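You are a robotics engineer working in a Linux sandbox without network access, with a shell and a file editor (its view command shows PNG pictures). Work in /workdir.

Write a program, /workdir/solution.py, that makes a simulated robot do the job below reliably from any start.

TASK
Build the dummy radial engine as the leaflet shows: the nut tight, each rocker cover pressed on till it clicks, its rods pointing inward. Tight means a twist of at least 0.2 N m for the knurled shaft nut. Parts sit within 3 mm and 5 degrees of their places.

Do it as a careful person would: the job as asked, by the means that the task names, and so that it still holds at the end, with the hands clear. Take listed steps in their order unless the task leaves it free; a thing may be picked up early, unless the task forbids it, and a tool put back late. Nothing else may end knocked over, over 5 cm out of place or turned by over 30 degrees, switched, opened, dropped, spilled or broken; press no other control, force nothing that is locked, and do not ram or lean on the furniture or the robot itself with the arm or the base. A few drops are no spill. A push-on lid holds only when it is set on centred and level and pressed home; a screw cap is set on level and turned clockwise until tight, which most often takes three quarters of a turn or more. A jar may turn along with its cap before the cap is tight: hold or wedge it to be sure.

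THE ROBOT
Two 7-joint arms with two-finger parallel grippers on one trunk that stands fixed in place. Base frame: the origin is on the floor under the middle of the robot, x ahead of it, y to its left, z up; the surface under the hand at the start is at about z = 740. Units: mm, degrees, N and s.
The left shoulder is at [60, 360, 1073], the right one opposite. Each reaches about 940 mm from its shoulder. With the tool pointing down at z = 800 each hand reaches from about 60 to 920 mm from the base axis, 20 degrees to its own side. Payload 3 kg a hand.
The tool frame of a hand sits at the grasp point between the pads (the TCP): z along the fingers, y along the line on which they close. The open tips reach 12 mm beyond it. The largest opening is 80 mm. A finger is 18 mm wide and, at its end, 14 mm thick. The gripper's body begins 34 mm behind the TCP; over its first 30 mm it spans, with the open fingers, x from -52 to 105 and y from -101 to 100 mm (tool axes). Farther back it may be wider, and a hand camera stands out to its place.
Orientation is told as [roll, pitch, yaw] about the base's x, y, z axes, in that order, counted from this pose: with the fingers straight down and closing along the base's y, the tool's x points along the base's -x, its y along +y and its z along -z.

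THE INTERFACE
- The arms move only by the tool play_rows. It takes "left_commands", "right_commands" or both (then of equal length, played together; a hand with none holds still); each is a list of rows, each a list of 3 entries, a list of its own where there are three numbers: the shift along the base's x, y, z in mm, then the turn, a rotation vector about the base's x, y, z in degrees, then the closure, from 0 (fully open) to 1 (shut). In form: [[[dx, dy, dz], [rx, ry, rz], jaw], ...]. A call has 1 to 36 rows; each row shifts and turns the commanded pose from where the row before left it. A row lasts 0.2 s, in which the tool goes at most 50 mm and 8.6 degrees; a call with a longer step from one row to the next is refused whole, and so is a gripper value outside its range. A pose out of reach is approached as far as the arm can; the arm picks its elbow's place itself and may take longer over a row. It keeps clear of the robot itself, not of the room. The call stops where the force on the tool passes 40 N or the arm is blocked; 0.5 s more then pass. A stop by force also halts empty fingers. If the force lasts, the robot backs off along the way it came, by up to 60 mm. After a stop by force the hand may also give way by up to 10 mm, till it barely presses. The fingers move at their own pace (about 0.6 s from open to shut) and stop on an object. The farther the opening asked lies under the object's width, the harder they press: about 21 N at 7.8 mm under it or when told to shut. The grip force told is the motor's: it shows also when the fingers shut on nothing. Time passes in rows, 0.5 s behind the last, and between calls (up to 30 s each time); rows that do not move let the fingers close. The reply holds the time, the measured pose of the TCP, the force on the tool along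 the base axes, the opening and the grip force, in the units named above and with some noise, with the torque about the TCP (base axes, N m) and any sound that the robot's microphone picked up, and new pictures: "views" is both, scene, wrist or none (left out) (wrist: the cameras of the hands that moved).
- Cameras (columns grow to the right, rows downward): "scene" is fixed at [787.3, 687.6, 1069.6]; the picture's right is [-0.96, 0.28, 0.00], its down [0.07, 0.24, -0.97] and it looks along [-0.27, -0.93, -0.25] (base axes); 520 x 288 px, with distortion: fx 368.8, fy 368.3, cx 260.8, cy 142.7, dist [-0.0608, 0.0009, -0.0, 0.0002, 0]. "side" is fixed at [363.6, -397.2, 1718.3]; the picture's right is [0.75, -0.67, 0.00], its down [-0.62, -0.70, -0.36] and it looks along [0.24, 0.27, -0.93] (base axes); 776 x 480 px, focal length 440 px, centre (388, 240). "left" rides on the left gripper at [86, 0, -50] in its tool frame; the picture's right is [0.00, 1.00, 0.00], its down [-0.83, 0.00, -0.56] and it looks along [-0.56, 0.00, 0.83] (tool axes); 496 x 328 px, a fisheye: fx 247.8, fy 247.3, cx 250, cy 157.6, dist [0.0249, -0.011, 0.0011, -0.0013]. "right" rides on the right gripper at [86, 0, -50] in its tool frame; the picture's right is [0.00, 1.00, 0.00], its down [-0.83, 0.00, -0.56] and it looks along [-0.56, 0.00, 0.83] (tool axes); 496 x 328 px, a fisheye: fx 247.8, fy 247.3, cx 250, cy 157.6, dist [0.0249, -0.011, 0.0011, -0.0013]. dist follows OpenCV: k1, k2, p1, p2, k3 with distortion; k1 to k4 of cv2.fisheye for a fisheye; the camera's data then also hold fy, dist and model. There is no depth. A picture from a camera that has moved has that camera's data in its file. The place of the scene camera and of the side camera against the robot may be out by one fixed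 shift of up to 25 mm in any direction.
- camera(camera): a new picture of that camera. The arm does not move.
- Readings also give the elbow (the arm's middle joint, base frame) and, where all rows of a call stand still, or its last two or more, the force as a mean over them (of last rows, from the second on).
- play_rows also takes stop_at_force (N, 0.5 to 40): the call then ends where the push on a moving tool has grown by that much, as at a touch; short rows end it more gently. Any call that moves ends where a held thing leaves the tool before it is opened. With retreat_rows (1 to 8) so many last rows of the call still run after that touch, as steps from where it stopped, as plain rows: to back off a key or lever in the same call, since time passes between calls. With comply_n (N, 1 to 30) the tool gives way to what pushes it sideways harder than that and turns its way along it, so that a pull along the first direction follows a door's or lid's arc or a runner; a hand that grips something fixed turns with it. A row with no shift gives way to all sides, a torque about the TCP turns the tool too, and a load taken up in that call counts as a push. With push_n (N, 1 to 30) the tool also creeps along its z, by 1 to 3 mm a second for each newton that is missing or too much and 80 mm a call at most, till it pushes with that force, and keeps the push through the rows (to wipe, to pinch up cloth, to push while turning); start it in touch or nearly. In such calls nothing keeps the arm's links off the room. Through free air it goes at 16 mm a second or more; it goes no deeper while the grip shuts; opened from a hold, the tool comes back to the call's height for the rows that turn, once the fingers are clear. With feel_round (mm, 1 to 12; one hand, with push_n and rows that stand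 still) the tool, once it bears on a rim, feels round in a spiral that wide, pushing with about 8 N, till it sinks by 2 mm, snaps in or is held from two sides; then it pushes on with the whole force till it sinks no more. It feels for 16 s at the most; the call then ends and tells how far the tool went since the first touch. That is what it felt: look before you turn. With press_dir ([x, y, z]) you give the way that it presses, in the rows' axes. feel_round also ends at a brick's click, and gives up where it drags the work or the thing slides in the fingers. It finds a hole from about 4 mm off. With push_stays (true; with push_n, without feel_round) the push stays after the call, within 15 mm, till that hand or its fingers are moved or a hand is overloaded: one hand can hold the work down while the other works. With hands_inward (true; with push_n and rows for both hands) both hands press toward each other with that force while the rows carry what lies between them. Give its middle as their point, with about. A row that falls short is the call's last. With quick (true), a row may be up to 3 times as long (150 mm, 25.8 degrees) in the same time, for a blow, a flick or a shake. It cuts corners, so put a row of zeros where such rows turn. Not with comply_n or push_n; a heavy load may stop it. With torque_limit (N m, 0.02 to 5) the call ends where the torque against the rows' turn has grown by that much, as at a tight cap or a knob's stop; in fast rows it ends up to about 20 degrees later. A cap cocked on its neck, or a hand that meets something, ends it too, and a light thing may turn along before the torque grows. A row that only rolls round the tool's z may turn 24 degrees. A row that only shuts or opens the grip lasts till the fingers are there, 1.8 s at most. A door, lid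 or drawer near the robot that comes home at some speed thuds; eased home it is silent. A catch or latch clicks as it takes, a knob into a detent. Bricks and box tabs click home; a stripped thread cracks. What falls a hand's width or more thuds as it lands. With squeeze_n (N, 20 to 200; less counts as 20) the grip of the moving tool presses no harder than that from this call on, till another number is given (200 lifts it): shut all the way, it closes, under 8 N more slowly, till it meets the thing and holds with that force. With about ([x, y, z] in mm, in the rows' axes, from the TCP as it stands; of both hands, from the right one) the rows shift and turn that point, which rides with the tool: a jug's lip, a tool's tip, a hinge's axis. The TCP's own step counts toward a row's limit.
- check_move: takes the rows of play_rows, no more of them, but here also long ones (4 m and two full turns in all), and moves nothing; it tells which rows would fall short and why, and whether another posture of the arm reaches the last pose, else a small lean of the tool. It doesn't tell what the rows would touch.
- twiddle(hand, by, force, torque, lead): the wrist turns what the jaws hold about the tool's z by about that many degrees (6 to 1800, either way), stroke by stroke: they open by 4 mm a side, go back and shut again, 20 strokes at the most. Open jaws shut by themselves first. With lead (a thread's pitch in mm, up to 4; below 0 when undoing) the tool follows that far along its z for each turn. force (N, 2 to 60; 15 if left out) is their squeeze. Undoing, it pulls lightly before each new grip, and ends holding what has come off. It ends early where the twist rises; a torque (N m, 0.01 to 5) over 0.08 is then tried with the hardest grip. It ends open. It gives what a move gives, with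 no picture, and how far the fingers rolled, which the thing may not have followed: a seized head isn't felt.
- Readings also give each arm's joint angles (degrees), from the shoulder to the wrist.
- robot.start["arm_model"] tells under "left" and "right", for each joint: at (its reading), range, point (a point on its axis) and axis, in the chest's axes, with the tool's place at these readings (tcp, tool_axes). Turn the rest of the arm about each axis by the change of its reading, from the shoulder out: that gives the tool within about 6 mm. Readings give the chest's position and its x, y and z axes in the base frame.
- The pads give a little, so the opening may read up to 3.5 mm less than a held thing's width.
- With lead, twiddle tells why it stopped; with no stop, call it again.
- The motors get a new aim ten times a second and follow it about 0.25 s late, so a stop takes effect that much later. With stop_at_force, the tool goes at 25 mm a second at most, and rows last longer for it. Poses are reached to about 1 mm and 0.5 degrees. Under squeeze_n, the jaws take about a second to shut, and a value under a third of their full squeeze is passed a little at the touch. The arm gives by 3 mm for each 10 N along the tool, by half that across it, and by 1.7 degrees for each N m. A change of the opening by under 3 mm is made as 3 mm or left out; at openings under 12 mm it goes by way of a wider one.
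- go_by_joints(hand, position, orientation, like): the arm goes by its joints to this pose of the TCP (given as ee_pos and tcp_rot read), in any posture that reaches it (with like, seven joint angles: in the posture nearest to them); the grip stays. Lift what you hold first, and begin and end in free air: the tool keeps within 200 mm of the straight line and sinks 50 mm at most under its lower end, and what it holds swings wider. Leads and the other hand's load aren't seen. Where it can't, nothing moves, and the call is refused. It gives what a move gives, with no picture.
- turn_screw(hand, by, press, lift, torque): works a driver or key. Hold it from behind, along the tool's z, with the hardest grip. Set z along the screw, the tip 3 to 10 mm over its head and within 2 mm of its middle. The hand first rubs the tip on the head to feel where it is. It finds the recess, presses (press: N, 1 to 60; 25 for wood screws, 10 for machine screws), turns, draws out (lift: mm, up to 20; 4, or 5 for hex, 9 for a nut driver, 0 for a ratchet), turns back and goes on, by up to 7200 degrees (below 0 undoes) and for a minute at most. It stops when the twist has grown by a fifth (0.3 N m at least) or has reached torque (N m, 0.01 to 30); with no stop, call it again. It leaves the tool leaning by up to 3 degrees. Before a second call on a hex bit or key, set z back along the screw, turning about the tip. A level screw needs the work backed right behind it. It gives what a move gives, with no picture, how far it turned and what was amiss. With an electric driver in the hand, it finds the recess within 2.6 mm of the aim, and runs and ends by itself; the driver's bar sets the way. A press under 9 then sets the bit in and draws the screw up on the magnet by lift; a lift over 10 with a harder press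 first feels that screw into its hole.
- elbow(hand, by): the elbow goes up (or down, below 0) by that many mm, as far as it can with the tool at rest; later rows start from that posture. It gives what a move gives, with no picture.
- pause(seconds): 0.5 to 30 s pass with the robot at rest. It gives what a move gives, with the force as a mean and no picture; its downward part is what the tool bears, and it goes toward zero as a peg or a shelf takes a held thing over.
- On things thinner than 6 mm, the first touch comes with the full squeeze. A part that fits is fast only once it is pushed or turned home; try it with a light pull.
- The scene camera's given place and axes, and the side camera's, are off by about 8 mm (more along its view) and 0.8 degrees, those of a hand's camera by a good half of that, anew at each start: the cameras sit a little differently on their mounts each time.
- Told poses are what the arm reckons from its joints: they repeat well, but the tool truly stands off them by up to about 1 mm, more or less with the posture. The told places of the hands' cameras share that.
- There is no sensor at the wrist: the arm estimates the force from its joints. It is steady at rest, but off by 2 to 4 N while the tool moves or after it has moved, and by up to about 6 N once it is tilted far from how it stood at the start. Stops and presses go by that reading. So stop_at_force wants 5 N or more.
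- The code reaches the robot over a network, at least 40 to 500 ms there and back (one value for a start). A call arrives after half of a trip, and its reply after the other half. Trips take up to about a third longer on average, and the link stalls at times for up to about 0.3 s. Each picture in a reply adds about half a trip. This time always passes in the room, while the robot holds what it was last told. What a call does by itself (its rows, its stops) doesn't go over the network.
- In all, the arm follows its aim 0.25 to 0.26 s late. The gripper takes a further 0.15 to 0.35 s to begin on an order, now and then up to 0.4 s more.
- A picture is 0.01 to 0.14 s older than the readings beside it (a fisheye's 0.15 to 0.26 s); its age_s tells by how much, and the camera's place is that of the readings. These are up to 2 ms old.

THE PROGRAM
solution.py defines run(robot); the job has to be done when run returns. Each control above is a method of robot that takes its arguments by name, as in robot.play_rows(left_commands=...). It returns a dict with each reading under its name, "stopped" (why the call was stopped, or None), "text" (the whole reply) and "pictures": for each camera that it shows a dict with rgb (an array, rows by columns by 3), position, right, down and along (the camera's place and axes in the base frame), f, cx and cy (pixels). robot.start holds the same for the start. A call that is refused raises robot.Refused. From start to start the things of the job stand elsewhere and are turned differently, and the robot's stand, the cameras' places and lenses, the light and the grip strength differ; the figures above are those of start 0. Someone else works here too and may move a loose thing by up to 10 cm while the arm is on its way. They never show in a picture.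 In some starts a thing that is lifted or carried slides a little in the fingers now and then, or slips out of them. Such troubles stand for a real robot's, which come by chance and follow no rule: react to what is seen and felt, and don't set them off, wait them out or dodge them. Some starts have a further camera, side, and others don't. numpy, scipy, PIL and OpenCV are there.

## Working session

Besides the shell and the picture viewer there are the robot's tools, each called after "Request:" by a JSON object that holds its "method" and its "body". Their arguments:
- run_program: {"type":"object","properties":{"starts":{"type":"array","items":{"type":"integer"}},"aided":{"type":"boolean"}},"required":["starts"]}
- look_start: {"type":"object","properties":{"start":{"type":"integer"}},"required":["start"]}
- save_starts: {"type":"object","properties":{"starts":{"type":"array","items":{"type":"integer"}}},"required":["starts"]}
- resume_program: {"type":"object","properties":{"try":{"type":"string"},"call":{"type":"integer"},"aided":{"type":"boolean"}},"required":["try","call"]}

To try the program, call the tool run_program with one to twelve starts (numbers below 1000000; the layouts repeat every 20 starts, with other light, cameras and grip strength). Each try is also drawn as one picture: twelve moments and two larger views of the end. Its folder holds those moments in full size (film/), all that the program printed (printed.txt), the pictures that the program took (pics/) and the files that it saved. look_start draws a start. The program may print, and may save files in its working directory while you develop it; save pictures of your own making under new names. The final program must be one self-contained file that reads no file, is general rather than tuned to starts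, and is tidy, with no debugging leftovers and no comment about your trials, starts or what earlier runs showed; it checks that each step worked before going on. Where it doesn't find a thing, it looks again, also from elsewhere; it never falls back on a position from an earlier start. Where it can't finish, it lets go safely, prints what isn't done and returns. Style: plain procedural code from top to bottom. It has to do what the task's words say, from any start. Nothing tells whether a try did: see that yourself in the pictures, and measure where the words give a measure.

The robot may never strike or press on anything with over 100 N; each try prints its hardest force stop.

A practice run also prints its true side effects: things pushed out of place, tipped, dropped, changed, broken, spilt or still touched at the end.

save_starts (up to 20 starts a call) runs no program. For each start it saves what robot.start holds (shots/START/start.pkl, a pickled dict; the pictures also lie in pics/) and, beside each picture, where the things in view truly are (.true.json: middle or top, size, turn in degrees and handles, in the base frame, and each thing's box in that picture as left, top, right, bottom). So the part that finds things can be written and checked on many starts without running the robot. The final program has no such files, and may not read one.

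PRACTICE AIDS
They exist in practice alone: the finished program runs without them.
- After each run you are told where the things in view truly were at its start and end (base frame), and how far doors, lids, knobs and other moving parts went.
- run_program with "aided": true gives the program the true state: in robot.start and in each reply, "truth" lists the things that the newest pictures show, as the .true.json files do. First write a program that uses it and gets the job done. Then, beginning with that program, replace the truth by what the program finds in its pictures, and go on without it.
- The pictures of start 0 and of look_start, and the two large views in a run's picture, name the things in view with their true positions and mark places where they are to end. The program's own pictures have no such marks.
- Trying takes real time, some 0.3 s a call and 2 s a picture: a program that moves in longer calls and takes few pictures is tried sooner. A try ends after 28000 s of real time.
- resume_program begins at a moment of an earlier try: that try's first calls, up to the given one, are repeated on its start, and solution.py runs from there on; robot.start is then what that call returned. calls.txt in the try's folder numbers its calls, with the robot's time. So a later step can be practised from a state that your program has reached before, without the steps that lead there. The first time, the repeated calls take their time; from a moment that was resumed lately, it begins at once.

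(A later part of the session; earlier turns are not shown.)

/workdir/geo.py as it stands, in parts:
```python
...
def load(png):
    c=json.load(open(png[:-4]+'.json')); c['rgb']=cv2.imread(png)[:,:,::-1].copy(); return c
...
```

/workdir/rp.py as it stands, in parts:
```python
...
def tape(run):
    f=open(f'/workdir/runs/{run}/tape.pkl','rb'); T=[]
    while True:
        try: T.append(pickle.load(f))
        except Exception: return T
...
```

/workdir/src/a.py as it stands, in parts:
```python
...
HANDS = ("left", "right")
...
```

```bash
cd /workdir; sed -n 290,560p src/a.py; cat src/a2.py
```

```text
def outline(part, eye):
    """Which edge samples of the part show from the eye (given in the part's frame)."""
    ray = eye - part.point
    ray /= np.linalg.norm(ray, axis=1, keepdims=True)
    left, right = (part.left * ray).sum(1) > 0, (part.right * ray).sum(1) > 0
    sharp = (part.left * part.right).sum(1) < 0.8
    keep = np.flatnonzero((left != right) | (left & right & sharp))
    for index, faces in enumerate(part.solids):
        gap = (part.point[keep] + 0.3 * ray[keep]) @ faces[:, :3].T + faces[:, 3]
        rate = ray[keep] @ faces[:, :3].T
        reach = -gap / np.where(np.abs(rate) < 1e-9, 1e-9, rate)
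        enter = np.where(rate <= -1e-9, reach, 0).max(1, initial=0)
        leave = np.where(rate > -1e-9, reach, np.inf).min(1, initial=np.inf)
        keep = keep[(enter >= leave) | (part.owner[keep] == index)]
    return keep


def seen_edges(view, part, place):
    """The part's edge samples in the view: points, pixel normals and weights, and the share that isn't covered."""
    keep = outline(part, apply(inv(place), view.camera[:3, 3]))
    points = part.point[keep]
    uv = project(view, apply(place, points))
    along = (project(view, apply(place, points + 0.05 * part.tangent[keep])) - uv) / 0.05
    size = np.maximum(np.linalg.norm(along, axis=1), 1e-6)
    weight, free = part.weight[keep] * size, sample(view.free, uv) > 0.9
    normal = along[:, ::-1] * [-1, 1] / size[:, None]
    return points[free], normal[free], weight[free], weight[free].sum() / max(weight.sum(), 1e-9)


def pixel_rates(view, place, points):
    uv = project(view, apply(place, points))
    return uv, np.stack([(project(view, apply(place @ nudge(0.01 * e), points)) - uv) / 0.01 for e in np.eye(6)], -1)


def doubled(normal):
    """Directions with their angle doubled, so that opposite ones are alike."""
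    return np.c_[normal[:, 0] ** 2 - normal[:, 1] ** 2, 2 * normal[:, 0] * normal[:, 1]]


def search(view, part, place, span, pixels):
    """Tries a grid of poses, span (mm, degrees) to either side, for the best agreement of edge directions."""
    points, normal, weight, shown = seen_edges(view, part, place)
    if shown < 0.15:
        return place, 0.0
    chosen = np.searchsorted(np.cumsum(weight), (np.arange(240) + 0.5) / 240 * weight.sum())
    uv, rates = (a.astype(np.float32) for a in pixel_rates(view, place, points[chosen]))
    paces = pixels / np.maximum(np.sqrt((rates ** 2).sum(1).mean(0)), 0.05)
    axes = [np.linspace(-s, s, 2 * int(np.ceil(s / pace)) + 1) for s, pace in zip(span, paces)]
    grid = lattice(*axes).astype(np.float32)
    expected = doubled(normal[chosen]).ravel().astype(np.float32)
    score = np.concatenate([
        sample(view.grain, uv + (chunk @ rates.reshape(-1, 6).T).reshape(len(chunk), -1, 2)).reshape(len(chunk), -1)
        @ expected for chunk in np.array_split(grid, len(grid) // 2000 + 1)])
    return place @ nudge(grid[score.argmax()]), score.max() / len(chosen)


def edge_offsets(view, uv, normal, width):
    """How far along its normal each sample's nearest edge lies (pixels), and how clear that edge is (0 to 1)."""
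    s = np.arange(-width - 0.75, width + 0.8, 0.25)
    profile = sample(view.soft, uv[:, None] + s[:, None] * normal[:, None])
    profile = vivid(profile / np.maximum(profile.mean(1, keepdims=True), 1))
    slope = np.linalg.norm(profile[:, 4:] - profile[:, :-4], axis=-1)
    before, here, after, s = slope[:, :-2], slope[:, 1:-1], slope[:, 2:], s[3:-3]
    merit = np.where((here >= before) & (here > after) & (here > 0.035), np.sqrt(here) / (1 + (s / width) ** 2), 0)
    peak = np.arange(len(uv)), merit.argmax(1)
    shift = (before - after)[peak] / np.minimum(2 * (before - 2 * here + after)[peak], -1e-9)
    return s[peak[1]] + 0.25 * np.clip(shift, -1, 1), np.where(merit[peak] > 0, here[peak] / (here[peak] + 0.1), 0)


def match_edges(view, edges, place, width):
    """For each edge sample: its rates along its normal, its offset, its edge's strength, its weight, and if it agrees."""
    points, normal, weight, _ = edges
    uv, rates = pixel_rates(view, place, points)
    offset, strength = edge_offsets(view, uv, normal, width)
    grain = sample(view.grain, uv)
    parallel = (grain * doubled(normal)).sum(1) > 0.5 * np.linalg.norm(grain, axis=1)
    return np.einsum("nk,nkj->nj", normal, rates), offset, strength, weight, parallel & (np.abs(offset) < 0.9)


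def refine(views, part, place, expected, slack):
    """Pulls the part's edges onto the pictures'; slack is the likely error of the expected pose on its six axes.

    Returns the pose and the share of the edges that agree with the pictures.
    """
    seen = [(view, edges) for view in views for edges in [seen_edges(view, part, place)] if edges[3] >= 0.15]
    if not seen:
        return place, 0.0
    moved = between(np.eye(4), inv(expected) @ place) / np.where(slack > 0, slack, np.inf)
    for width in (2.5, 2.0, 1.5, 1.5, 1.5):
        matches = [match_edges(view, edges, place, width) for view, edges in seen]
        rates, offset, strength, weight, agrees = map(np.concatenate, zip(*matches))
        rates, trust = rates * slack, weight * strength / (1 + (offset / (0.4 * width)) ** 2)
        step = np.linalg.solve(np.eye(6) + rates.T @ (rates * trust[:, None]), rates.T @ (offset * trust) - moved)
        place, moved = place @ nudge(step * slack), moved + step
    return place, weight @ (np.minimum(2 * strength, 1) * agrees) / weight.sum()


def fit(view, part, place, span, slack=None):
    """The part's pose within span (x, y, z, roll, pitch, yaw in its own axes) of place, and the fit's quality.

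    With slack, the likely error of place on these axes, it keeps to place in what the view leaves open.
    """
    axes = np.array([1, 1, 1, 1, 1, part.keyed], float)
    span = axes * span
    turns = np.linspace(-span[5], span[5], 2 * max(int(np.ceil(span[5] / 12)), 1) + 1)[1::2]
    tries = [search(view, part, place @ pose(yaw=turn), np.minimum(span, [99] * 5 + [12]), 1.8) for turn in turns]
    best = search(view, part, max(tries, key=lambda found: found[1])[0], np.minimum(span, 2), 0.9)[0]
    return refine([view], part, best, *((best, np.minimum(span, 2)) if slack is None else (place, axes * slack)))


def fit_lying(view, part, place, span):
    """Like fit, but with span in level axes about the part's middle, however the part lies."""
    middle = pose(*apply(place, part.middle))
    lie = inv(middle) @ place
    found, quality = fit(view, joined([(part, lie)], part.keyed or 10 < tilt_of(place) < 170), middle, span)
    return found @ lie, quality


# Reading the bench

CELL = 2.0
GRID = np.stack(np.meshgrid(np.arange(150, 1000, CELL), np.arange(-750, 750, CELL), [TABLE], indexing="ij"), -1)[:, :, 0]
MAT_TINT = (-0.38, 0.2)


def tints(view):
    """Per pixel: log(red / green), log(green / blue) and log(green), with the colour cast taken out by the mat."""
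    red, green, blue = cv2.split(np.log(cv2.GaussianBlur(view.soft, (0, 0), 0.7) - 20))
    tint = np.dstack([red - green, green - blue, green])
    mat = (tint[..., 0] < -0.2) & (tint[..., 1] > 0) & (view.free > 0)
    if mat.sum() > 2000:
        tint[..., :2] += np.float32(MAT_TINT - np.median(tint[mat][:, :2], axis=0))
    return tint


def overhead(views):
    """The tints of the table top on GRID, each cell from the nearest camera that sees it (NaN where none does)."""
    top, nearest = np.full(GRID.shape, np.nan, np.float32), np.full(GRID.shape[:2], np.inf)
    for view in views:
        uv, distance = project(view, GRID), np.linalg.norm(GRID - view.camera[:3, 3], axis=-1)
        better = (sample(cv2.erode(view.free, disc(25), borderValue=1), uv) > 0.99) & (distance < nearest)
        top[better], nearest[better] = sample(tints(view), uv[better]), distance[better]
    return top


def patches(mask, close=1, clean=1):
    """The connected patches of a mask as arrays of (row, column), the largest first."""
    mask = cv2.morphologyEx(mask.astype(np.uint8), cv2.MORPH_CLOSE, disc(close))
    count, labels = cv2.connectedComponents(cv2.morphologyEx(mask, cv2.MORPH_OPEN, disc(clean)))
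    cells = np.argwhere(labels)
    owner = labels[labels > 0]
    return sorted((cells[owner == i] for i in range(1, count)), key=len, reverse=True)


def is_green(top):
    return (top[..., 0] < -0.22) & (top[..., 1] > 0.05)


def find_mat(top):
    """The corners (x, y) of the cutting mat before the robot, front right and back left."""
    mats = [GRID[tuple(patch.T)][:, :2] for patch in patches(is_green(top), 3, 5) if len(patch) * CELL ** 2 > 4e4]
    if not mats:
        raise RuntimeError("the cutting mat is not in sight")
    return np.percentile(min(mats, key=lambda mat: abs(mat[:, 1].mean())), [0.2, 99.8], axis=0)


def within(corners):
    return ((GRID[..., :2] > corners[0]) & (GRID[..., :2] < corners[1])).all(-1)


def find_wall(top, mat):
    """The y of the wall, from the dark seam at the table's right end."""
    strip = np.ma.masked_invalid(top[(GRID[:, 0, 0] > mat[0, 0]) & (GRID[:, 0, 0] < mat[1, 0]), :, 2])
    depth = np.ma.median(np.minimum(strip[:, :-16], strip[:, 16:]) - strip[:, 8:-8], axis=0).filled(0)
    y = GRID[0, 8:-8, 1]
    return y[np.argmax(depth * (y < mat[0, 1] - 25) * (y > mat[0, 1] - 250))] + 4


def find_leaflet(top, mat):
    """Points on the leaflet, which leans back behind the mat."""
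    pale = (top[..., 0] + top[..., 1] < 0.42) & (top[..., 0] > -0.1) & within([mat[1] - (60, 800), mat[1] + (150, -60)])
    pale = cv2.morphologyEx(pale.astype(np.uint8), cv2.MORPH_OPEN, disc(7)) > 0
    foot, y = GRID[1:][pale[1:] & ~pale[:-1]][:, :2].T
    if len(y) < 50:
        return np.zeros((0, 3))
    lines = [(slope, offset) for slope in np.arange(-0.5, 0.5, 0.01) for offset in (foot - slope * y)[::10]]
    slope, offset = max(lines, key=lambda line: (np.abs(foot - line[0] * y - line[1]) < 4).sum())
    along = np.sort(y[np.abs(foot - slope * y - offset) < 10])
    along = max(np.split(along, np.flatnonzero(np.diff(along) > 30) + 1), key=len)
    across, up = np.meshgrid(np.arange(along[0] - 10, along[-1] + 15, 8), np.arange(0, 270, 8))
    back = up * np.tan(np.radians(30))
    return np.stack([offset + slope * across + back, across - slope * back, TABLE + up], -1).reshape(-1, 3)


def find_clutter(top, mat):
    """Points over whatever stands on the neighbour's mat."""
    beside = within([(mat[0, 0] + 15, mat[1, 1] + 45), mat[1] + (-15, 200)])
    things = patches(beside & ~is_green(top) & np.isfinite(top[..., 0]), 1, 21)
    return np.vstack([np.zeros((0, 3))] + [GRID[tuple(patch[(patch % 3 == 0).all(1)].T)] + (0, 0, 48) for patch in things])


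def colours(view):
    """Masks of the pixels that have the parts' colours, and of those in a small dark hole."""
    warm, yellow, light = cv2.split(tints(view))
    hole = cv2.erode(light, cv2.circle(np.zeros((13, 13), np.uint8), (6, 6), 6, 1)) - light > 0.2
    return {"red": (warm > 0.6) & (yellow < 0.6), "yellow": (yellow > 0.72) & (warm < 0.55), "blue": yellow < -0.1,
            "grey": (warm > -0.2) & (warm + yellow < 0.33), "hole": hole,
            "blue hole": hole & (cv2.erode(yellow, disc(13)) < 0), "grey hole": hole & (cv2.erode(yellow, disc(13)) < 0.12)}


def hints(view, engine):
    """(part, pose) pairs where a patch of the picture has that part's colour or bore and about its size.

    On the engine's plate only the nut counts, which mirrors the plate and so can't be found there by its colour.
    """
    masks = colours(view)
    cues = ((COVER, "red", 3, 3, 250, 1300), (RING, "yellow", 3, 1, 500, 2800), (HOUSING, "blue", 3, 5, 600, 3000),
            (HOUSING, "blue hole", 1, 1, 3, 100), (CYLINDER, "grey", 3, 9, 700, 4000),
            (CRANKCASE, "grey hole", 1, 1, 3, 100), (NUT, "hole", 1, 1, 3, 100))
    for part, cue, close, clean, least, most in cues:
        for patch in patches(masks[cue] & (view.free > 0), close, clean):
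            for floor, nearest, farthest in [(TABLE, 105, np.inf)] + [(TABLE + DECK, 55, 102)] * (part is NUT):
                spot, right, down = on_level(view, patch.mean(0)[::-1] + [(0, 0), (1, 0), (0, 1)], floor + part.middle[2])
                if (least < len(patch) * np.linalg.norm(np.cross(right - spot, down - spot)) < most
                        and nearest < np.hypot(*(spot - engine[:3, 3])[:2]) < farthest):
                    yield part, pose(*spot - part.middle)


def find_parts(views, wanted, engine):
    """Those of the wanted parts that these views show standing upright."""
    leads = [(view, part, place) for view in views for part, place in hints(view, engine) if part in wanted]
    found, tried = [], []
    for view, part, place in sorted(leads, key=lambda lead: apart(lead[0].camera, lead[2])):
        if apart(view.camera, place) > 440 or sum(other is part and apart(at, place) < 15 for other, at in tried) >= 3:
            continue
        tried.append((part, place))
        place, quality = fit_lying(view, part, place, (9, 9, 0, 0, 0, 180))
        if quality > part.sure and seen_edges(view, part, place)[3] > 0.7:
            found.append(Record(part=part, place=place, quality=quality))
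    kept = []
    for item in sorted(found, key=lambda item: (item.part is NUT, -item.quality)):
        if (all(np.hypot(*(centre_of(item) - centre_of(other))[:2]) > 24 for other in kept)
                and sum(other.part is item.part for other in kept) < wanted.count(item.part)):
            kept.append(item)
    return kept


def find_engine(views, mat, engine):
    """The pose of the engine, which is the widest thing on the mat, and the fit's quality."""
    top = overhead(views)
    covered = within(mat) & np.isfinite(top[..., 0]) & ~is_green(top)
    width = cv2.distanceTransform(covered.astype(np.uint8), cv2.DIST_L2, 5)
    seed = pose(*GRID[np.unravel_index(width.argmax(), width.shape)])
    views = sorted(views, key=lambda view: -seen_edges(view, RIM, seed)[3] / apart(view.camera, seed))[:2]
    rims = [fit(view, RIM, seed, (30, 30, 8, 0, 0, 0))[0] for view in views]
    place, quality = max((fit(view, engine, rim, (3, 3, 0, 0, 0, 180), (2, 2, 2, 0, 0, 2)) for view, rim in zip(views, rims)),
                         key=lambda t: t[1])
    return at_height(place, TABLE), quality


def centre_of(item):
    return apply(item.place, item.part.middle)
# Finding a part that has fallen

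def evidence(view, part, known):
    """Per pixel: 1 where it has the part's colour, -1 where it hasn't, 0 where a known thing may have given it."""
    mask = cv2.morphologyEx(colours(view)[part.colour].astype(np.uint8), cv2.MORPH_OPEN, disc(5))
    unexplained = view.free.copy()
    for points in known:
        blank_out(view, points, unexplained)
    return np.where(mask, unexplained, -view.free)


def likely_spots(views, part, known, corners, step):
    """Yields the places in this box where the views agree that the part's colour fills the space, the surest first."""
    axes = [np.arange(low, high, step) for low, high in zip(*corners)]
    points, votes, total, count = lattice(*axes), 0.0, 1e-9, 0.0
    for view in views:
        uv, weight = project(view, points), np.maximum(np.linalg.norm(points - view.camera[:3, 3], axis=1), 180) ** -2
        seen = sample(view.free, uv)
        votes, total, count = votes + weight * sample(evidence(view, part, known), uv), total + weight * seen, count + seen
    solid = np.clip(votes / total - 0.1, 0, 1) * (count > 1.5)
    score = gaussian_filter(solid.reshape([len(axis) for axis in axes]), 7 / step, mode="constant").ravel()
    score *= np.exp((TABLE - points[:, 2]) / 80)
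    radius = np.linalg.norm(part.core - part.core.mean(0), axis=1).max() + 8
    while score.max() > 0.05:
        spot = peak = points[score.argmax()]
        for _ in range(5):
            spot = np.average(points, axis=0, weights=solid ** 2 * (np.linalg.norm(points - spot, axis=1) < radius) + 1e-12)
        score[np.linalg.norm(points[:, None] - [spot, peak], axis=2).min(1) < radius] = 0
        yield spot


def rank(views, part, places, step, outlines):
    """The poses, each shifted by up to three steps, in the order of their agreement with the views; no two alike."""
    shifts, middle = lattice(*[step * np.arange(-3, 4)] * 3), apply(places[0], part.core.mean(0))
    moves = [(project(view, middle + shifts) - project(view, middle))[:, None].astype(np.float32) for view in views]
    hazes, scored = [cv2.GaussianBlur(view.grain, (0, 0), 0.55 * step) for view in views], []
    for place in places:
        score = -0.1 * np.maximum(TABLE - step - apply(place, part.cloud)[:, 2].min() - shifts[:, 2], 0)
        for view, move, haze in zip(views, moves, hazes):
            eye = apply(inv(place), view.camera[:3, 3]) - part.middle
            key = tuple(np.round(5 * eye / np.linalg.norm(eye)))
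            if key not in outlines:
                keep = outline(part, eye + part.middle)
                keep = keep[np.searchsorted(np.cumsum(part.weight[keep]), np.arange(0.5, 64) / 64 * part.weight[keep].sum())]
                outlines[key] = np.vstack([part.point[keep], part.point[keep] + 0.1 * part.tangent[keep], part.core])
            uv = project(view, apply(place, outlines[key])).astype(np.float32)
            along = uv[64:128] - uv[:64]
            expected = -doubled(along / np.maximum(np.linalg.norm(along, axis=1, keepdims=True), 0.05)).ravel() / 64
            score += sample(haze, uv[:64] + move).reshape(len(shifts), -1) @ expected + 0.15 * sample(view.body, uv[128:] + move).mean(1)
        scored.append((score.max(), pose(*shifts[score.argmax()]) @ place))
    kept, marks = [], np.array([(-30, 0, 0), (0, 0, 30), (0, 0, 0)])[not part.keyed:]
    for _, place in sorted(scored, key=lambda entry: -entry[0]):
        if len(kept) < 25 * step and all(np.abs(apply(place, marks) - other).max() > 3 * step for _, other in kept):
            kept.append((place, apply(place, marks)))
    return [place for place, _ in kept]


def find_fallen(views, part, known, spot):
    """The pose of a part that lies any way up near this spot, and the fit's quality."""
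    centre, outlines, axes = pose(*part.core.mean(0)), {}, np.array([1, 1, 1, 1, 1, part.keyed])
    for view in views:
        view.body = evidence(view, part, known)
    places = [pose(*spot, yaw) @ pose(pitch=pitch) @ pose(yaw=spin - yaw) @ inv(centre)
              for pitch in range(0, 91 if part in (RING, NUT) else 181, 15)
              for yaw in np.linspace(0, 360, int(24 * np.sin(np.radians(pitch))) + 2)[1:]
              for spin in range(0, 360, 15 if part.keyed else 360)]
    places = rank(views, part, places, 3.5, outlines)
    for step, lean in ((1.8, 7), (1, 3)):
        leans = [centre @ nudge([0, 0, 0, *turn]) @ inv(centre)
                 for turn in np.unique(lattice(*[(-lean, 0, lean)] * 3) * axes[3:], axis=0)]
        places = rank(views, part, [place @ turn for place in places for turn in leans], step, outlines)
    fits, slack = [], axes * (2, 2, 2, 4, 4, 4)
    for place in places:
        place = refine(views, part, place, place, slack)[0]
        fits.append((place, np.mean([refine([view], part, place, place, slack / 4)[1] for view in views])))
    return max(fits, key=lambda found: found[1])
```

```bash
cd /workdir; diff src_022/b.py src/b.py; grep -n -i "block" runs/022_start22/log.txt | head; cat lg.sh; cat mk.py; python3 - <<'E'
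import pickle
D=pickle.load(open('jobs.pkl','rb'))
print(D[0]['start']['arm_model']['left']['range'])
E
```

```text
81c81
<     """Whether this posture keeps off the joints' limits, the wall, the bench and the other arm's parking place."""
---
>     """Whether this posture keeps off the joints' limits, a straight wrist, the wall, the bench and the parked arm."""
88c88
<     return (angles[3] > 40 and min(pivots[3, 1] - elbow_reach, pivots[5, 1] - 60) > job.wall + 10
---
>     return (angles[3] > 40 and angles[5] > 8 and min(pivots[3, 1] - elbow_reach, pivots[5, 1] - 60) > job.wall + 10
92,93c92,93
< def staging(job, goal, height=CRUISE):
<     """The pose above goal, at least this high, at which a swing by the joints begins or ends."""
---
> def staging(job, goal, height=CRUISE, off_wall=140):
>     """The pose above goal, at least this high and this far from the wall, at which a swing begins or ends."""
97c97
<     return pose(x, max(y, job.wall + 140), max(z, height)) @ pose(*-goal[:3, 3]) @ goal
---
>     return pose(x, max(y, job.wall + off_wall), max(z, height)) @ pose(*-goal[:3, 3]) @ goal
109c109
<         if angles is None:
---
>         if angles is None and np.hypot(*reach) > 600:
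112c112
<         if comfortable(job, arm, staged):
---
>         if comfortable(job, arm, staged) and abs(staged[4] - angles[4]) < 50:
174,175c174,175
< def swing_height(job, arm, goal, angles):
<     """The least height at which the hand swings clear of everything; a load is carried low, so as not to fall far."""
---
> def swing_ends(job, arm, goal, angles):
>     """The lowest staging poses between which the hand swings clear; a load is carried low, so as not to fall far."""
180,181c180,181
<     for height in np.arange(TABLE + 60 if arm.load else CRUISE, CRUISE + 60, 10):
<         start, stage = staging(job, arm.aim, height), staging(job, goal, height)
---
>     for off_wall, height in lattice((140, 200, 260), np.arange(TABLE + 65 if arm.load else CRUISE, CRUISE + 61, 10)):
>         start, stage = staging(job, arm.aim, height, off_wall), staging(job, goal, height, off_wall)
183,190c183,191
<         if first is not None and last is not None:
<             tools = [forward(arm, between_them)[0] for between_them in np.linspace(first, last, 40)]
<             for end, above in ((arm.aim, start), (goal, stage)):
<                 tools += np.linspace(above, at_height(end, above[2, 3]), 5).tolist() if apart(end, above) > 1 else []
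<             if all(apply(tool, corners_of(boxes))[..., 2].min() > TABLE + 42 and gap(points, tool, boxes) > 12
<                    for tool in np.array(tools)):
<                 return height
<     return CRUISE + 60
---
>         if first is None or not comfortable(job, arm, last):
>             continue
>         swing = np.array([forward(arm, posed)[0] for posed in np.linspace(first, last, 40)])
>         _, side, low = np.min([apply(tool, corners_of(boxes)).min((0, 1)) for tool in swing], axis=0)
>         level = [np.linspace(above, at_height(end, above[2, 3]), 5) for end, above in ((arm.aim, start), (goal, stage))]
>         if (side > job.wall + 12 and low > TABLE + 42
>                 and all(gap(points, tool, boxes) > 12 for tool in np.vstack([swing] + level))):
>             return start, stage
>     return staging(job, arm.aim, CRUISE + 60, 200), staging(job, goal, CRUISE + 60, 200)
198,199c199
<     height = swing_height(job, arm, goal, angles)
<     start, stage = staging(job, arm.aim, height), staging(job, goal, height)
---
>     start, stage = swing_ends(job, arm, goal, angles)
700:#543 1456.7 r12 [515.1, -384.8, 772.3] [-0.3, -20.1, -29.9] op 57.7 0.0 F [-1.6, -1.3, 2.3] T 0.24  STOP stopped in row 10 (right hand): the arm was blocked (forearm on something outside); the commanded pose is now the measured one
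#!/bin/bash
# lg.sh run [from to]: tagged lines only
grep -E "^(SAY|PLAN|FALLEN|SEEK|FREE|DRAG|REFUSED|END)|STOP|ENTER.*False|SEATED.*None" runs/$1/log.txt | cut -c1-${2:-170}
"""mk.py [run_dir N] : dev solution (optionally replaying a tape up to call N); mk.py final: the plain program."""
import sys,off
src=open('main.py').read()
if sys.argv[1:]==['final']: open('solution.py','w').write(src); sys.exit()
rep='[]'
if sys.argv[1:] and sys.argv[1].endswith('.txt'): src+='\n\n'+open(sys.argv.pop(1)).read()
if len(sys.argv)>2: rep=f'(lambda f: [pickle.load(f) for _ in range({int(sys.argv[2])+1})])(open("/workdir/runs/{sys.argv[1]}/tape.pkl", "rb"))'
open('solution.py','w').write(src+open('wrap.txt').read().replace('REPLAY_HERE',rep))
[[-164.0, 164.0], [-99.0, 99.0], [-164.0, 164.0], [6.0, 174.0], [-164.0, 164.0], [-33.0, 179.0], [-209.0, 119.0]]
```

```bash
cd /workdir; sed -n 688,704p runs/022_start22/log.txt | cut -c1-260; cat wrap.txt; cat rp.py | head -40
```

```text
#535 1432.5 r5 [484.2, -306.6, 868.8] [0.1, 0.1, -179.9] op 79.9 0.0 F [-1.3, -1.8, 0.1] T 0.06 PIC 
#536 1434.4 r3 [483.4, -306.7, 915.2] [0.1, 0.1, -179.9] op 79.9 0.1 F [-0.4, -1.1, 0.2] T 0.01  
#537 1435.9 rJ [513.7, -410.3, 914.9] [-0.1, 0.0, -179.9] op 79.9 0.0 F [-0.6, -0.7, 0.5] T 0.07   [-2, 0, -5, 145, 0, 35, -186]
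#538 1437.6 r4 [513.9, -427.0, 909.2] [0.1, 0.1, -179.9] op 79.9 0.1 F [-1.3, 0.7, 0.2] T 0.05 PIC 
FALLEN gear housing q 0.93 spot [ 516.9  -385.75  760.38] at [ 516.88 -384.85  752.39] [-178.   -1.   61.] tilt 178
SEEK gear housing [ 503.67 -366.68  752.  ] True
PLAN gear housing right hold [  0. -20. -30.] cost 83 w 44/58 tilt 178 from [ 516.83 -385.86  763.31] 61 RELAY
#539 1443.4 r2 [513.8, -409.9, 915.2] [0.1, 0.1, -179.9] op 79.9 0.0 F [0.4, -2.4, -0.7] T -0.01  
#540 1450.3 rJ [514.8, -384.7, 915.3] [-0.1, -19.9, -30.0] op 79.9 0.0 F [-1.7, -0.9, 0.2] T 0.17   [10, -3, -16, 154, -40, 14, 62]
#541 1452.4 r6 [515.0, -385.0, 831.7] [-0.1, -19.9, -30.0] op 57.7 0.0 F [-1.4, -1.6, 0.7] T 0.33 PIC 
   fit gear housing q 0.81 [-0.31  0.41 -0.02 -0.    0.   -0.  ] at [ 517.03 -386.34  763.31] 61.0
#542 1454.0 r1 [514.8, -385.4, 801.0] [-0.1, -19.9, -30.0] op 57.7 0.0 F [-2.3, -2.4, -0.1] T 0.25  
#543 1456.7 r12 [515.1, -384.8, 772.3] [-0.3, -20.1, -29.9] op 57.7 0.0 F [-1.6, -1.3, 2.3] T 0.24  STOP stopped in row 10 (right hand): the arm was blocked (forearm on something outside); the commanded pose is now the measured one
SAY Looking again: the hand met something on its way to a gear housing
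#544 1458.9 r6 [514.4, -384.3, 914.8] [-0.2, -20.0, -29.9] op 57.7 0.0 F [-1.8, -1.6, 0.5] T 0.28  
#545 1461.7 rJ [299.9, -350.2, 1140.0] [-0.1, 0.0, -0.1] op 57.7 0.0 F [-0.1, -2.9, 0.5] T -0.05   [2, -61, 0, 156, 0, 85, 2]
#546 1464.5 lJ [546.1, 285.8, 983.7] [-0.3, 20.1, 0.1] op 58.1 0.1 F [-0.5, -2.2, 1.5] T 0.02   [5, 8, 3, 120, 3, 73, 7]


_run = run


def run(robot):
    import os, pickle, sys, time, traceback
    np.set_printoptions(linewidth=250, suppress=True, precision=2)
    offline = type(robot).__name__ == "Taped"
    log = sys.stdout if offline else open("log.txt", "w", buffering=1)
    tape = open(os.devnull if offline else "tape.pkl", "wb")
    old = REPLAY_HERE
    G = globals()
    state = dict(n=0, quiet=0, job=None)

    def say(*a):
        print(*a, file=log)

    class Proxy:
        Refused = robot.Refused
        start = old[0][2] if old else robot.start

        def __getattr__(self, name):
            def call(**kw):
                state["n"] += 1
                n = state["n"]
                try:
                    r = old[n][2] if n < len(old) else getattr(robot, name)(**kw)
                except robot.Refused as x:
                    say("REFUSED", name, kw.get("position"), kw.get("orientation"), x)
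                    state["n"] -= 1
                    raise
                pickle.dump((name, kw, r), tape); tape.flush()
                h = kw.get("hand") or ("left" if "left_commands" in kw else "right")
                heard = [l for l in r["text"].split("\n") if l.startswith("heard")]
                say(f"#{n} {r['clock']} {h[0]}{'J' if name[0] == 'g' else len(kw.get(h + '_commands', []))}", r[h + "_ee_pos"], r[h + "_tcp_rot"], "op", r[h + "_opening"],
                    r[h + "_grasp_force"], "F", r[h + "_force"], "T", r[h + "_wrist_torque"][2], "PIC" if r.get("pictures") else "", "STOP " + r["stopped"] if r["stopped"] else "", *heard,
                    *([np.round(r[h + "_joint angles"]).astype(int).tolist()] if name[0] == "g" else []))
                return r
            return call
    pickle.dump(("start", {}, Proxy.start), tape)

    def patch(name, after, quiet=0):
        f = G[name]
        def g(*a, **k):
            state["quiet"] += quiet
            try:
                r = f(*a, **k)
            finally:
                state["quiet"] -= quiet
            after(r, *a, **k)
            return r
        G[name] = g

    def on_fit(r, view, part, place, span, slack=None):
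        if not state["quiet"]:
            say("   fit", getattr(part, "name", "engine"), "q %.2f" % r[1], between(np.eye(4), inv(place) @ r[0]), "at", r[0][:3, 3], "%.1f" % yaw_of(r[0]))
            if offline:
                robot.fits.append((state["n"], view, part, r[0], r[1], view.free.copy()))
    patch("fit", on_fit)
    patch("fit_lying", on_fit, 1)
    patch("see_seated", lambda r, view, part, place: say("   SEATED", part.name, r if r is None else between(np.eye(4), inv(place) @ r)))
    patch("find_fallen", lambda r, views, part, known, spot: (say("FALLEN", part.name, "q %.2f" % r[1], "spot", spot, "at", apply(r[0], part.core.mean(0)), Rotation.from_matrix(r[0][:3, :3]).as_euler("xyz", True).round(), "tilt %.0f" % tilt_of(r[0])), offline and robot.fits.append((state["n"], views[0], part, r[0], r[1], views[0].free))))
    patch("seek", lambda r, job, part, spot: say("SEEK", part.name, spot, r))
    patch("swing_ends", lambda r, job, arm, *a: arm.load and say("   carry", r[1][2, 3] - TABLE))
    patch("free_place", lambda r, job, arm: say("FREE", r[:3, 3], Rotation.from_matrix(r[:3, :3]).as_euler("xyz", True).round(), "tilt %.0f" % tilt_of(r @ arm.load.held), "fall %.0f" % (apply(r @ arm.load.held, arm.load.part.cloud)[:, 2].min() - TABLE)))
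    patch("find_parts", lambda r, *a: say("PARTS", [(i.part.name[:3], *i.place[:2, 3].round().astype(int).tolist(), round(yaw_of(i.place)), round(float(i.quality), 2), *([round(tilt_of(i.place))] if tilt_of(i.place) > 1 else [])) for i in r]), 1)
    patch("find_engine", lambda r, *a: say("ENGINE", r[0][:2, 3], round(yaw_of(r[0])), r[1]), 1)
    patch("fit_mount", lambda r, *a: say("MOUNT", between(np.eye(4), r[0]), r[1][:2, 3], round(yaw_of(r[1]), 1), "misfit %.2f" % r[2]))
    patch("read_room", lambda r, job: say("ROOM", job.mat.ravel(), job.wall, job.leaflet_foot, np.ptp(job.leaflet[job.leaflet[:, 2] == TABLE, 1]) if len(job.leaflet) else None, len(job.clutter)))
    def on_plan(r, job, part, *a):
        if r:
            say("PLAN", r.item.part.name, r.arm.hand, "hold", r.item.part.holds.index(r.way) if r.seat is not None else Rotation.from_matrix((r.start @ r.way.grasp)[:3, :3]).as_euler("xyz", True).round(), "cost %.0f w %.0f/%.0f" % (r.way.cost, r.way.width, r.way.opening), "tilt %.0f" % tilt_of(r.start), "from", r.start[:3, 3], round(yaw_of(r.start)),
                "seat %d" % round(yaw_of(r.seat) / SLOT) if r.seat is not None else "RELAY")
    patch("plan_mounting", on_plan)
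    patch("plan_fetching", on_plan)
    patch("plan_dragging", lambda r, *a: say("DRAG", r and (r.arm.hand, r.start[:3, 3], Rotation.from_matrix(r.start[:3, :3]).as_euler("xyz", True).round(), r.end[:3, 3])))
    patch("set_mounted", lambda r, job, m: (state.update(job=job), say("MOUNTED", len(m))))
    patch("enter", lambda r, arm, part, goal: say("ENTER", part.name, r, "height %.1f" % (arm.tool[2, 3] - goal[2, 3]), "err", between(goal, arm.tool)[[0, 1, 5]]))
    def shout(*a):
        say("SAY", *a)
        if not offline:
            sys.stdout.write(f"#{state['n']} " + " ".join(map(str, a)) + "\n")
    G["print"] = lambda *a, **k: __import__("builtins").print(*a, **k) if k else shout(*a)
    t = time.process_time()
    try:
        _run(Proxy())
    except Exception:
        if offline:
            raise
        shout(traceback.format_exc()[-600:])
    say("END cpu %.0f" % (time.process_time() - t))
"""Offline replay of a tape with the current source (or the run's own with own=True)."""
from off import *
import io,contextlib
class End(BaseException): pass
def tape(run):
    f=open(f'/workdir/runs/{run}/tape.pkl','rb'); T=[]
    while True:
        try: T.append(pickle.load(f))
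        except Exception: return T
def replay(run,upto=10**6,own=False):
    T=tape(run)
    class Taped:
        offline=True; Refused=KeyError; start=T[0][2]; fits=[]; n=0
        def __getattr__(s,name):
            def call(**kw):
                s.n+=1
                if s.n>=min(len(T),upto+1) or T[s.n][0]!=name: raise End()
                return T[s.n][2]
            return call
    src=open(f'/workdir/runs/{run}/solution.py').read().split('\n\n\n_run = run')[0]+'\n' if own else open('/workdir/main.py').read()
    G={'__name__':'x'}; exec(src+open('/workdir/wrap.txt').read().replace('REPLAY_HERE','[]'),G); r=Taped(); out=io.StringIO()
    with contextlib.redirect_stdout(out):
        try: G['run'](r)
        except End: pass
    r.log=out.getvalue(); r.G=G
    return r
def fitsheet(r,sel,out='v/m1.png',size=260,cols=6):
    ims=[]
    for n,v,part,pl,q,free in r.fits:
        if sel(n,getattr(part,'name','engine'),q):
            v.free=free; ims.append(draw(v,part,pl,size,text=f"#{n} {getattr(part,'name','engine')[:3]} {q:.2f}"))
    sheet(ims,out,cols); print(len(ims))
def pics(run,ns,out='v/m1.png',cols=3):
    T=tape(run); ims=[]
    for n in ns:
        for p in T[n][2]['pictures'].values():
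            im=(255*(p['rgb'][::-1,::-1,::-1]/255.)**0.8).astype(np.uint8).copy(); cv2.putText(im,str(n),(5,18),0,0.6,(255,255,255),2); ims.append(im)
    sheet(ims,out,cols)
```

```bash
cd /workdir; export OMP_NUM_THREADS=1 OPENBLAS_NUM_THREADS=1; grep ROOM runs/022_start22/log.txt; python3 - <<'E'
from rp import *
T=tape('022_start22')
for n in range(539,546): print(n,np.round(T[n][2]['right_joint angles']),T[n][2]['right_elbow'])
# statistics over all tapes: joint-3 drift during straight moves against joint 6
import glob,os
rows=[]
for d in sorted(glob.glob('runs/0[12]*_start*'))[-30:]:
    if not os.path.exists(d+'/tape.pkl'): continue
    T=tape(d[5:])
    last={}
    for n,(name,kw,r) in enumerate(T):
        for h in HANDS:
            q=np.array(r[h+'_joint angles'])
            if name=='go_by_joints' and kw['hand']==h: last[h]=(q,n)
            elif name=='play_rows' and h+'_commands' in kw and h in last:
                q0=last[h][0]
                if min(abs(q[5]),abs(q0[5]))<14 : rows.append((d[5:],last[h][1],n,h,q0.round().astype(int).tolist(),q.round().astype(int).tolist(),r[h+'_ee_pos'],r['stopped']))
seen={}
for r in rows:
    k=r[:2]
    if k not in seen or r[6][2]<seen[k][6][2]: seen[k]=r
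for r in seen.values(): print(*r[:7], (r[7] or '')[:40])
E
```

```text
ROOM [ 422. -460.  788.  292.] -550.0 820.82 440.0 643
539 [  -1.   -0.   -5.  145.   -0.   35. -186.] [140.1, -369.1, 1390.0]
540 [ 10.  -3. -16. 154. -40.  14.  62.] [124.8, -372.1, 1393.0]
541 [ 13.  14. -23. 148. -70.   2.  90.] [214.9, -358.9, 1360.0]
542 [ 20.  23. -31. 142. -86.  -4. 109.] [250.0, -337.2, 1337.1]
543 [ -24.   25.   13.  138. -103.   12.  118.] [258.1, -426.9, 1323.9]
544 [-27.  -3.  21. 155. -36.  12.  58.] [126.0, -359.9, 1392.9]
545 [  2. -61.  -0. 156.  -0.  85.   2.] [-177.2, -370.2, 1296.8]
019_start0 175 177 left [44, 9, -1, 134, -14, 30, 55] [47, 30, -5, 132, -20, 12, 62] [456.2, -4.3, 774.8] 
019_start0 309 312 right [13, -12, -2, 159, -1, 33, -169] [11, 21, 0, 156, 1, 3, -170] [434.2, -290.2, 753.7] 
019_start0 341 344 right [27, -10, -4, 157, -1, 33, -140] [24, 21, 0, 154, 3, 4, -144] [418.1, -203.1, 754.0] 
019_start0 441 444 right [-12, -9, -1, 156, 0, 33, 93] [-18, 22, -2, 151, 6, 7, 82] [447.9, -504.7, 757.3] 
019_start19 635 638 left [35, -1, 1, 146, 0, 35, -145] [34, 25, 1, 144, -2, 11, -143] [427.0, 98.5, 756.2] 
019_start19 655 658 left [29, -1, 7, 146, 0, 35, -145] [34, 24, 1, 144, -2, 12, -143] [430.1, 98.3, 762.3] 
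019_start19 660 663 left [31, -1, 4, 146, 0, 35, -145] [34, 25, 1, 144, -2, 11, -143] [426.7, 97.9, 755.6] 
019_start19 680 683 left [30, -1, 6, 146, 0, 35, -145] [33, 23, 1, 144, -2, 13, -143] [430.0, 98.2, 766.5] 
019_start19 685 688 left [31, -1, 4, 146, 0, 35, -145] [34, 25, 1, 143, -2, 12, -144] [429.7, 98.0, 756.1] 
019_start19 691 703 left [39, 22, -1, 113, 0, 45, -57] [4, 40, 33, 120, 23, 12, -89] [544.3, -20.3, 794.1] stopped in row 6 (left hand): the force 
019_start19 705 707 left [29, -1, 6, 146, 0, 35, -144] [34, 23, 1, 144, -2, 13, -143] [430.2, 98.4, 767.6] stopped in row 1 (left hand): the force 
019_start19 710 713 left [32, -1, 4, 146, 0, 35, -144] [34, 25, 1, 144, -2, 11, -142] [430.2, 100.6, 755.8] 
019_start19 730 732 left [30, -1, 6, 146, 0, 35, -145] [34, 24, 1, 144, -2, 13, -143] [429.9, 98.7, 765.4] stopped in row 1 (left hand): the force 
019_start19 735 738 left [31, -1, 4, 146, 0, 35, -145] [34, 25, 1, 144, -2, 11, -143] [429.5, 98.2, 755.8] 
019_start19 755 757 left [31, -1, 4, 146, 0, 35, -145] [34, 23, 1, 144, -2, 14, -143] [430.3, 97.8, 770.5] stopped in row 1 (left hand): the force 
019_start19 760 763 left [31, -1, 4, 146, 0, 35, -145] [34, 25, 1, 143, -2, 12, -138] [430.3, 97.8, 755.6] 
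019_start19 780 782 left [32, -1, 4, 146, 0, 35, -145] [34, 24, 1, 144, -2, 12, -144] [429.8, 98.3, 761.2] stopped in row 1 (left hand): the force 
019_start19 785 788 left [32, -1, 4, 146, 0, 35, -145] [34, 25, 1, 144, -2, 11, -143] [424.4, 98.4, 756.0] 
019_start19 805 807 left [30, -1, 6, 146, 0, 35, -144] [33, 22, 1, 144, -2, 14, -143] [430.2, 98.2, 771.7] stopped in row 1 (left hand): the force 
019_start19 810 814 left [31, -1, 4, 146, 0, 35, -145] [34, 26, 1, 143, -2, 12, -142] [433.5, 99.4, 755.9] 
019_start19 830 832 left [29, -1, 6, 146, 1, 35, -145] [34, 23, 1, 144, -2, 13, -143] [430.0, 98.0, 768.1] stopped in row 1 (left hand): the force 
019_start19 835 839 left [31, -1, 4, 146, 0, 35, -145] [34, 25, 1, 143, -2, 11, -144] [430.3, 97.8, 755.6] 
019_start19 855 857 left [29, -1, 6, 146, 0, 35, -145] [34, 23, 1, 144, -2, 13, -143] [429.7, 97.9, 769.7] stopped in row 1 (left hand): the force 
019_start19 860 864 left [32, -1, 4, 146, 0, 35, -145] [34, 26, 1, 141, -4, 13, -146] [437.0, 89.9, 756.0] 
019_start19 880 882 left [29, -1, 6, 146, 0, 35, -145] [34, 24, 1, 144, -2, 12, -143] [429.9, 97.8, 764.3] stopped in row 1 (left hand): the force 
019_start3 63 67 right [26, -2, 6, 148, 0, 34, -132] [33, 25, 0, 145, 0, 10, -132] [434.0, -117.8, 756.1] 
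019_start5 91 94 right [36, 2, 3, 143, 0, 35, -134] [39, 26, 1, 142, -3, 12, -132] [411.2, -59.2, 756.1] 
019_start5 203 207 right [30, -5, 2, 151, 0, 34, 32] [35, 20, 1, 158, -6, 2, 42] [356.5, -136.0, 755.0] 
019_start5 233 236 right [14, -14, -23, 160, -10, 33, 90] [-2, 22, -9, 153, 32, 6, 48] [430.6, -479.4, 754.2] 
019_start5 314 317 right [21, -12, -2, 159, -1, 33, -130] [22, 18, 1, 164, 1, -2, -130] [370.4, -230.1, 753.9] 
019_start5 329 332 right [12, -14, 0, 161, 0, 33, -190] [13, 19, 0, 162, -2, -1, -188] [396.5, -281.9, 753.6] 
019_start5 348 352 right [4, -16, -2, 163, -1, 33, -177] [2, 19, 0, 160, 2, 0, -180] [416.5, -349.3, 753.7] 
019_start5 411 414 right [-7, -15, 0, 162, 0, 33, 68] [-14, 17, 1, 166, 6, -2, 55] [373.1, -443.4, 757.2] 
020_start23 63 66 right [26, -2, 7, 147, 0, 34, -132] [28, 25, 4, 144, -8, 11, -126] [436.5, -117.5, 755.8] 
020_start23 278 281 right [-1, -7, -5, 154, -1, 33, -179] [-5, 23, 0, 151, 0, 7, -180] [471.1, -398.8, 754.2] 
020_start23 307 310 right [12, -6, 3, 153, 1, 34, -156] [15, 23, 0, 150, 0, 7, -156] [460.7, -250.6, 753.9] 
020_start23 337 340 right [1, -1, 6, 150, -6, 19, -164] [11, 28, -7, 145, -16, -5, -155] [529.0, -303.4, 755.6] 
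020_start23 364 367 right [12, 5, -20, 140, -32, 36, 105] [8, 33, -26, 134, -28, 10, 99] [544.8, -541.8, 760.0] 
020_start23 370 372 right [41, 9, 3, 136, -37, 24, 76] [53, 33, -12, 128, -58, 8, 100] [449.2, 19.0, 760.5] 
020_start28 246 249 right [43, 12, 0, 132, -34, 25, 73] [52, 36, -12, 125, -52, 8, 94] [475.9, 24.3, 757.5] 
020_start28 331 334 right [16, -2, -4, 148, 0, 34, -159] [11, 25, 1, 145, -1, 10, -160] [495.2, -270.5, 753.7] 
020_start28 394 397 right [21, 4, 5, 142, -20, 26, -121] [31, 30, -9, 137, -36, 6, -105] [517.4, -148.7, 755.8] 
020_start29 63 66 right [42, 7, 3, 136, -1, 38, -123] [47, 26, 2, 141, -5, 13, -114] [363.1, -4.2, 755.7] 
020_start29 176 178 left [44, 0, -5, 147, -15, 26, 52] [46, 26, -10, 143, -30, 4, 68] [426.3, 60.6, 763.8] 
020_start29 181 184 left [35, 2, 4, 142, 0, 36, -51] [38, 27, 1, 140, -1, 14, -50] [426.1, 59.7, 756.2] 
021_start22 224 227 right [8, -4, -6, 150, -1, 34, -172] [1, 24, 0, 148, -2, 9, -171] [490.4, -344.9, 754.5] 
021_start22 239 242 right [20, -3, -2, 149, 0, 34, -126] [19, 24, 0, 146, 1, 10, -127] [475.9, -219.5, 753.9] 
021_start22 253 256 right [10, 2, 0, 143, 0, 36, -168] [8, 27, 1, 140, -1, 13, -168] [524.0, -285.7, 754.3] 
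021_start40 316 319 right [12, -12, -2, 159, -1, 33, -168] [11, 21, 0, 156, 1, 3, -171] [434.5, -289.4, 754.3] 
021_start40 341 344 right [22, -10, 1, 157, 0, 33, -140] [22, 21, 1, 154, -2, 4, -140] [419.4, -203.0, 754.2] 
021_start43 63 66 right [26, -2, 7, 147, 0, 35, -132] [28, 25, 4, 144, -8, 11, -125] [435.9, -115.8, 755.9] 
021_start43 297 300 right [-4, -7, -1, 153, 0, 33, -180] [-5, 23, 0, 151, 0, 7, -180] [470.9, -397.3, 754.0] 
022_start0 163 166 left [42, 23, -4, 133, -17, 17, 55] [44, 33, -6, 130, -19, 10, 58] [482.0, 21.1, 756.4] 
022_start0 292 296 right [13, -12, -2, 159, -1, 33, -169] [11, 21, 0, 156, 2, 4, -172] [434.8, -289.8, 753.2] 
022_start0 350 353 right [-6, 11, 25, 137, 41, 19, -170] [-16, 32, 35, 135, 47, 1, -185] [569.5, -198.6, 790.8] 
022_start0 370 373 right [19, 10, 0, 136, 49, 22, 5] [10, 28, 11, 130, 74, 12, -23] [570.5, -198.9, 791.3] 
022_start0 390 393 right [24, 10, -3, 138, 48, 14, 21] [6, 29, 18, 129, 85, 2, -20] [571.6, -200.2, 791.5] 
022_start0 410 413 right [19, 10, 2, 138, 47, 13, -158] [5, 30, 19, 129, 85, 2, -200] [571.8, -199.6, 791.2] 
022_start0 450 453 right [-8, 12, 25, 134, 38, 28, -182] [-13, 30, 30, 133, 43, 11, -195] [568.8, -197.8, 791.0] 
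022_start0 490 493 right [20, 8, -4, 140, -30, 16, 54] [29, 31, -17, 133, -52, 0, 78] [574.8, -200.7, 779.9] 
022_start0 519 522 right [24, -10, 0, 157, 0, 33, -140] [23, 21, 0, 154, -2, 4, -139] [418.7, -202.7, 753.5] 
022_start0 533 537 right [8, 3, 3, 141, 0, 36, -190] [9, 28, 1, 138, -1, 14, -189] [532.7, -273.9, 753.6] 
022_start0 798 801 left [27, -2, 3, 147, 0, 34, -46] [29, 25, 0, 144, 0, 10, -46] [450.0, 140.0, 753.1] 
022_start0 812 816 right [-14, -9, 1, 156, 0, 33, 93] [-18, 22, -1, 150, 4, 7, 83] [448.0, -505.3, 757.0] 
022_start0 932 935 right [33, 18, -2, 125, -27, 22, 55] [38, 36, -9, 121, -37, 8, 67] [581.0, -41.3, 779.4] 
022_start0 1106 1110 left [33, -4, -4, 150, 0, 34, -118] [28, 24, 1, 148, 0, 8, -118] [436.8, 154.4, 752.9] 
022_start22 94 98 right [3, -4, -1, 150, 0, 34, -18] [2, 24, 0, 147, 1, 9, -20] [490.6, -344.5, 753.5] 
022_start22 156 160 right [0, -3, -6, 149, 0, 34, -46] [-9, 25, 0, 146, 2, 9, -51] [494.4, -432.0, 753.5] 
022_start22 240 243 left [80, 33, -30, 117, -36, 18, 90] [80, 46, -30, 113, -36, 11, 96] [472.0, -135.0, 773.0] 
022_start22 265 268 left [27, 2, 6, 143, 0, 36, -57] [32, 27, 1, 140, -1, 13, -57] [456.5, 106.0, 753.1] 
022_start22 289 291 left [36, 20, -4, 140, 4, 20, 73] [34, 28, -3, 139, 5, 14, 72] [472.2, 115.0, 754.6] 
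022_start22 540 543 right [10, -3, -16, 154, -40, 14, 62] [-24, 25, 13, 138, -103, 12, 118] [515.1, -384.8, 772.3] stopped in row 10 (right hand): the arm 
022_start22 638 641 right [14, -3, -22, 156, -35, 10, 46] [36, 39, -44, 146, -51, -24, 75] [514.6, -385.6, 755.4] 
022_start22 764 768 right [10, 2, -1, 143, 0, 36, -11] [10, 27, 0, 140, 0, 13, -11] [523.4, -285.8, 753.1] 
022_start22 788 790 right [4, 18, -1, 144, 0, 18, 3] [4, 26, 0, 142, 0, 12, 3] [522.2, -334.9, 755.2] 
022_start23 63 67 right [-5, -7, 0, 154, 0, 33, -25] [-5, 23, 0, 150, 0, 6, -26] [471.2, -398.9, 753.0] 
022_start45 155 159 right [14, -2, 9, 151, 0, 21, 3] [21, 22, -1, 148, -13, -1, 14] [484.4, -181.3, 779.0] 
022_start45 210 213 right [38, 1, 2, 143, 0, 35, -134] [40, 26, 1, 142, -2, 12, -133] [411.5, -58.6, 755.3] 
022_start45 552 555 right [28, -5, 4, 151, 1, 34, 31] [36, 20, 0, 157, -4, 3, 40] [356.9, -134.9, 753.6] 
```

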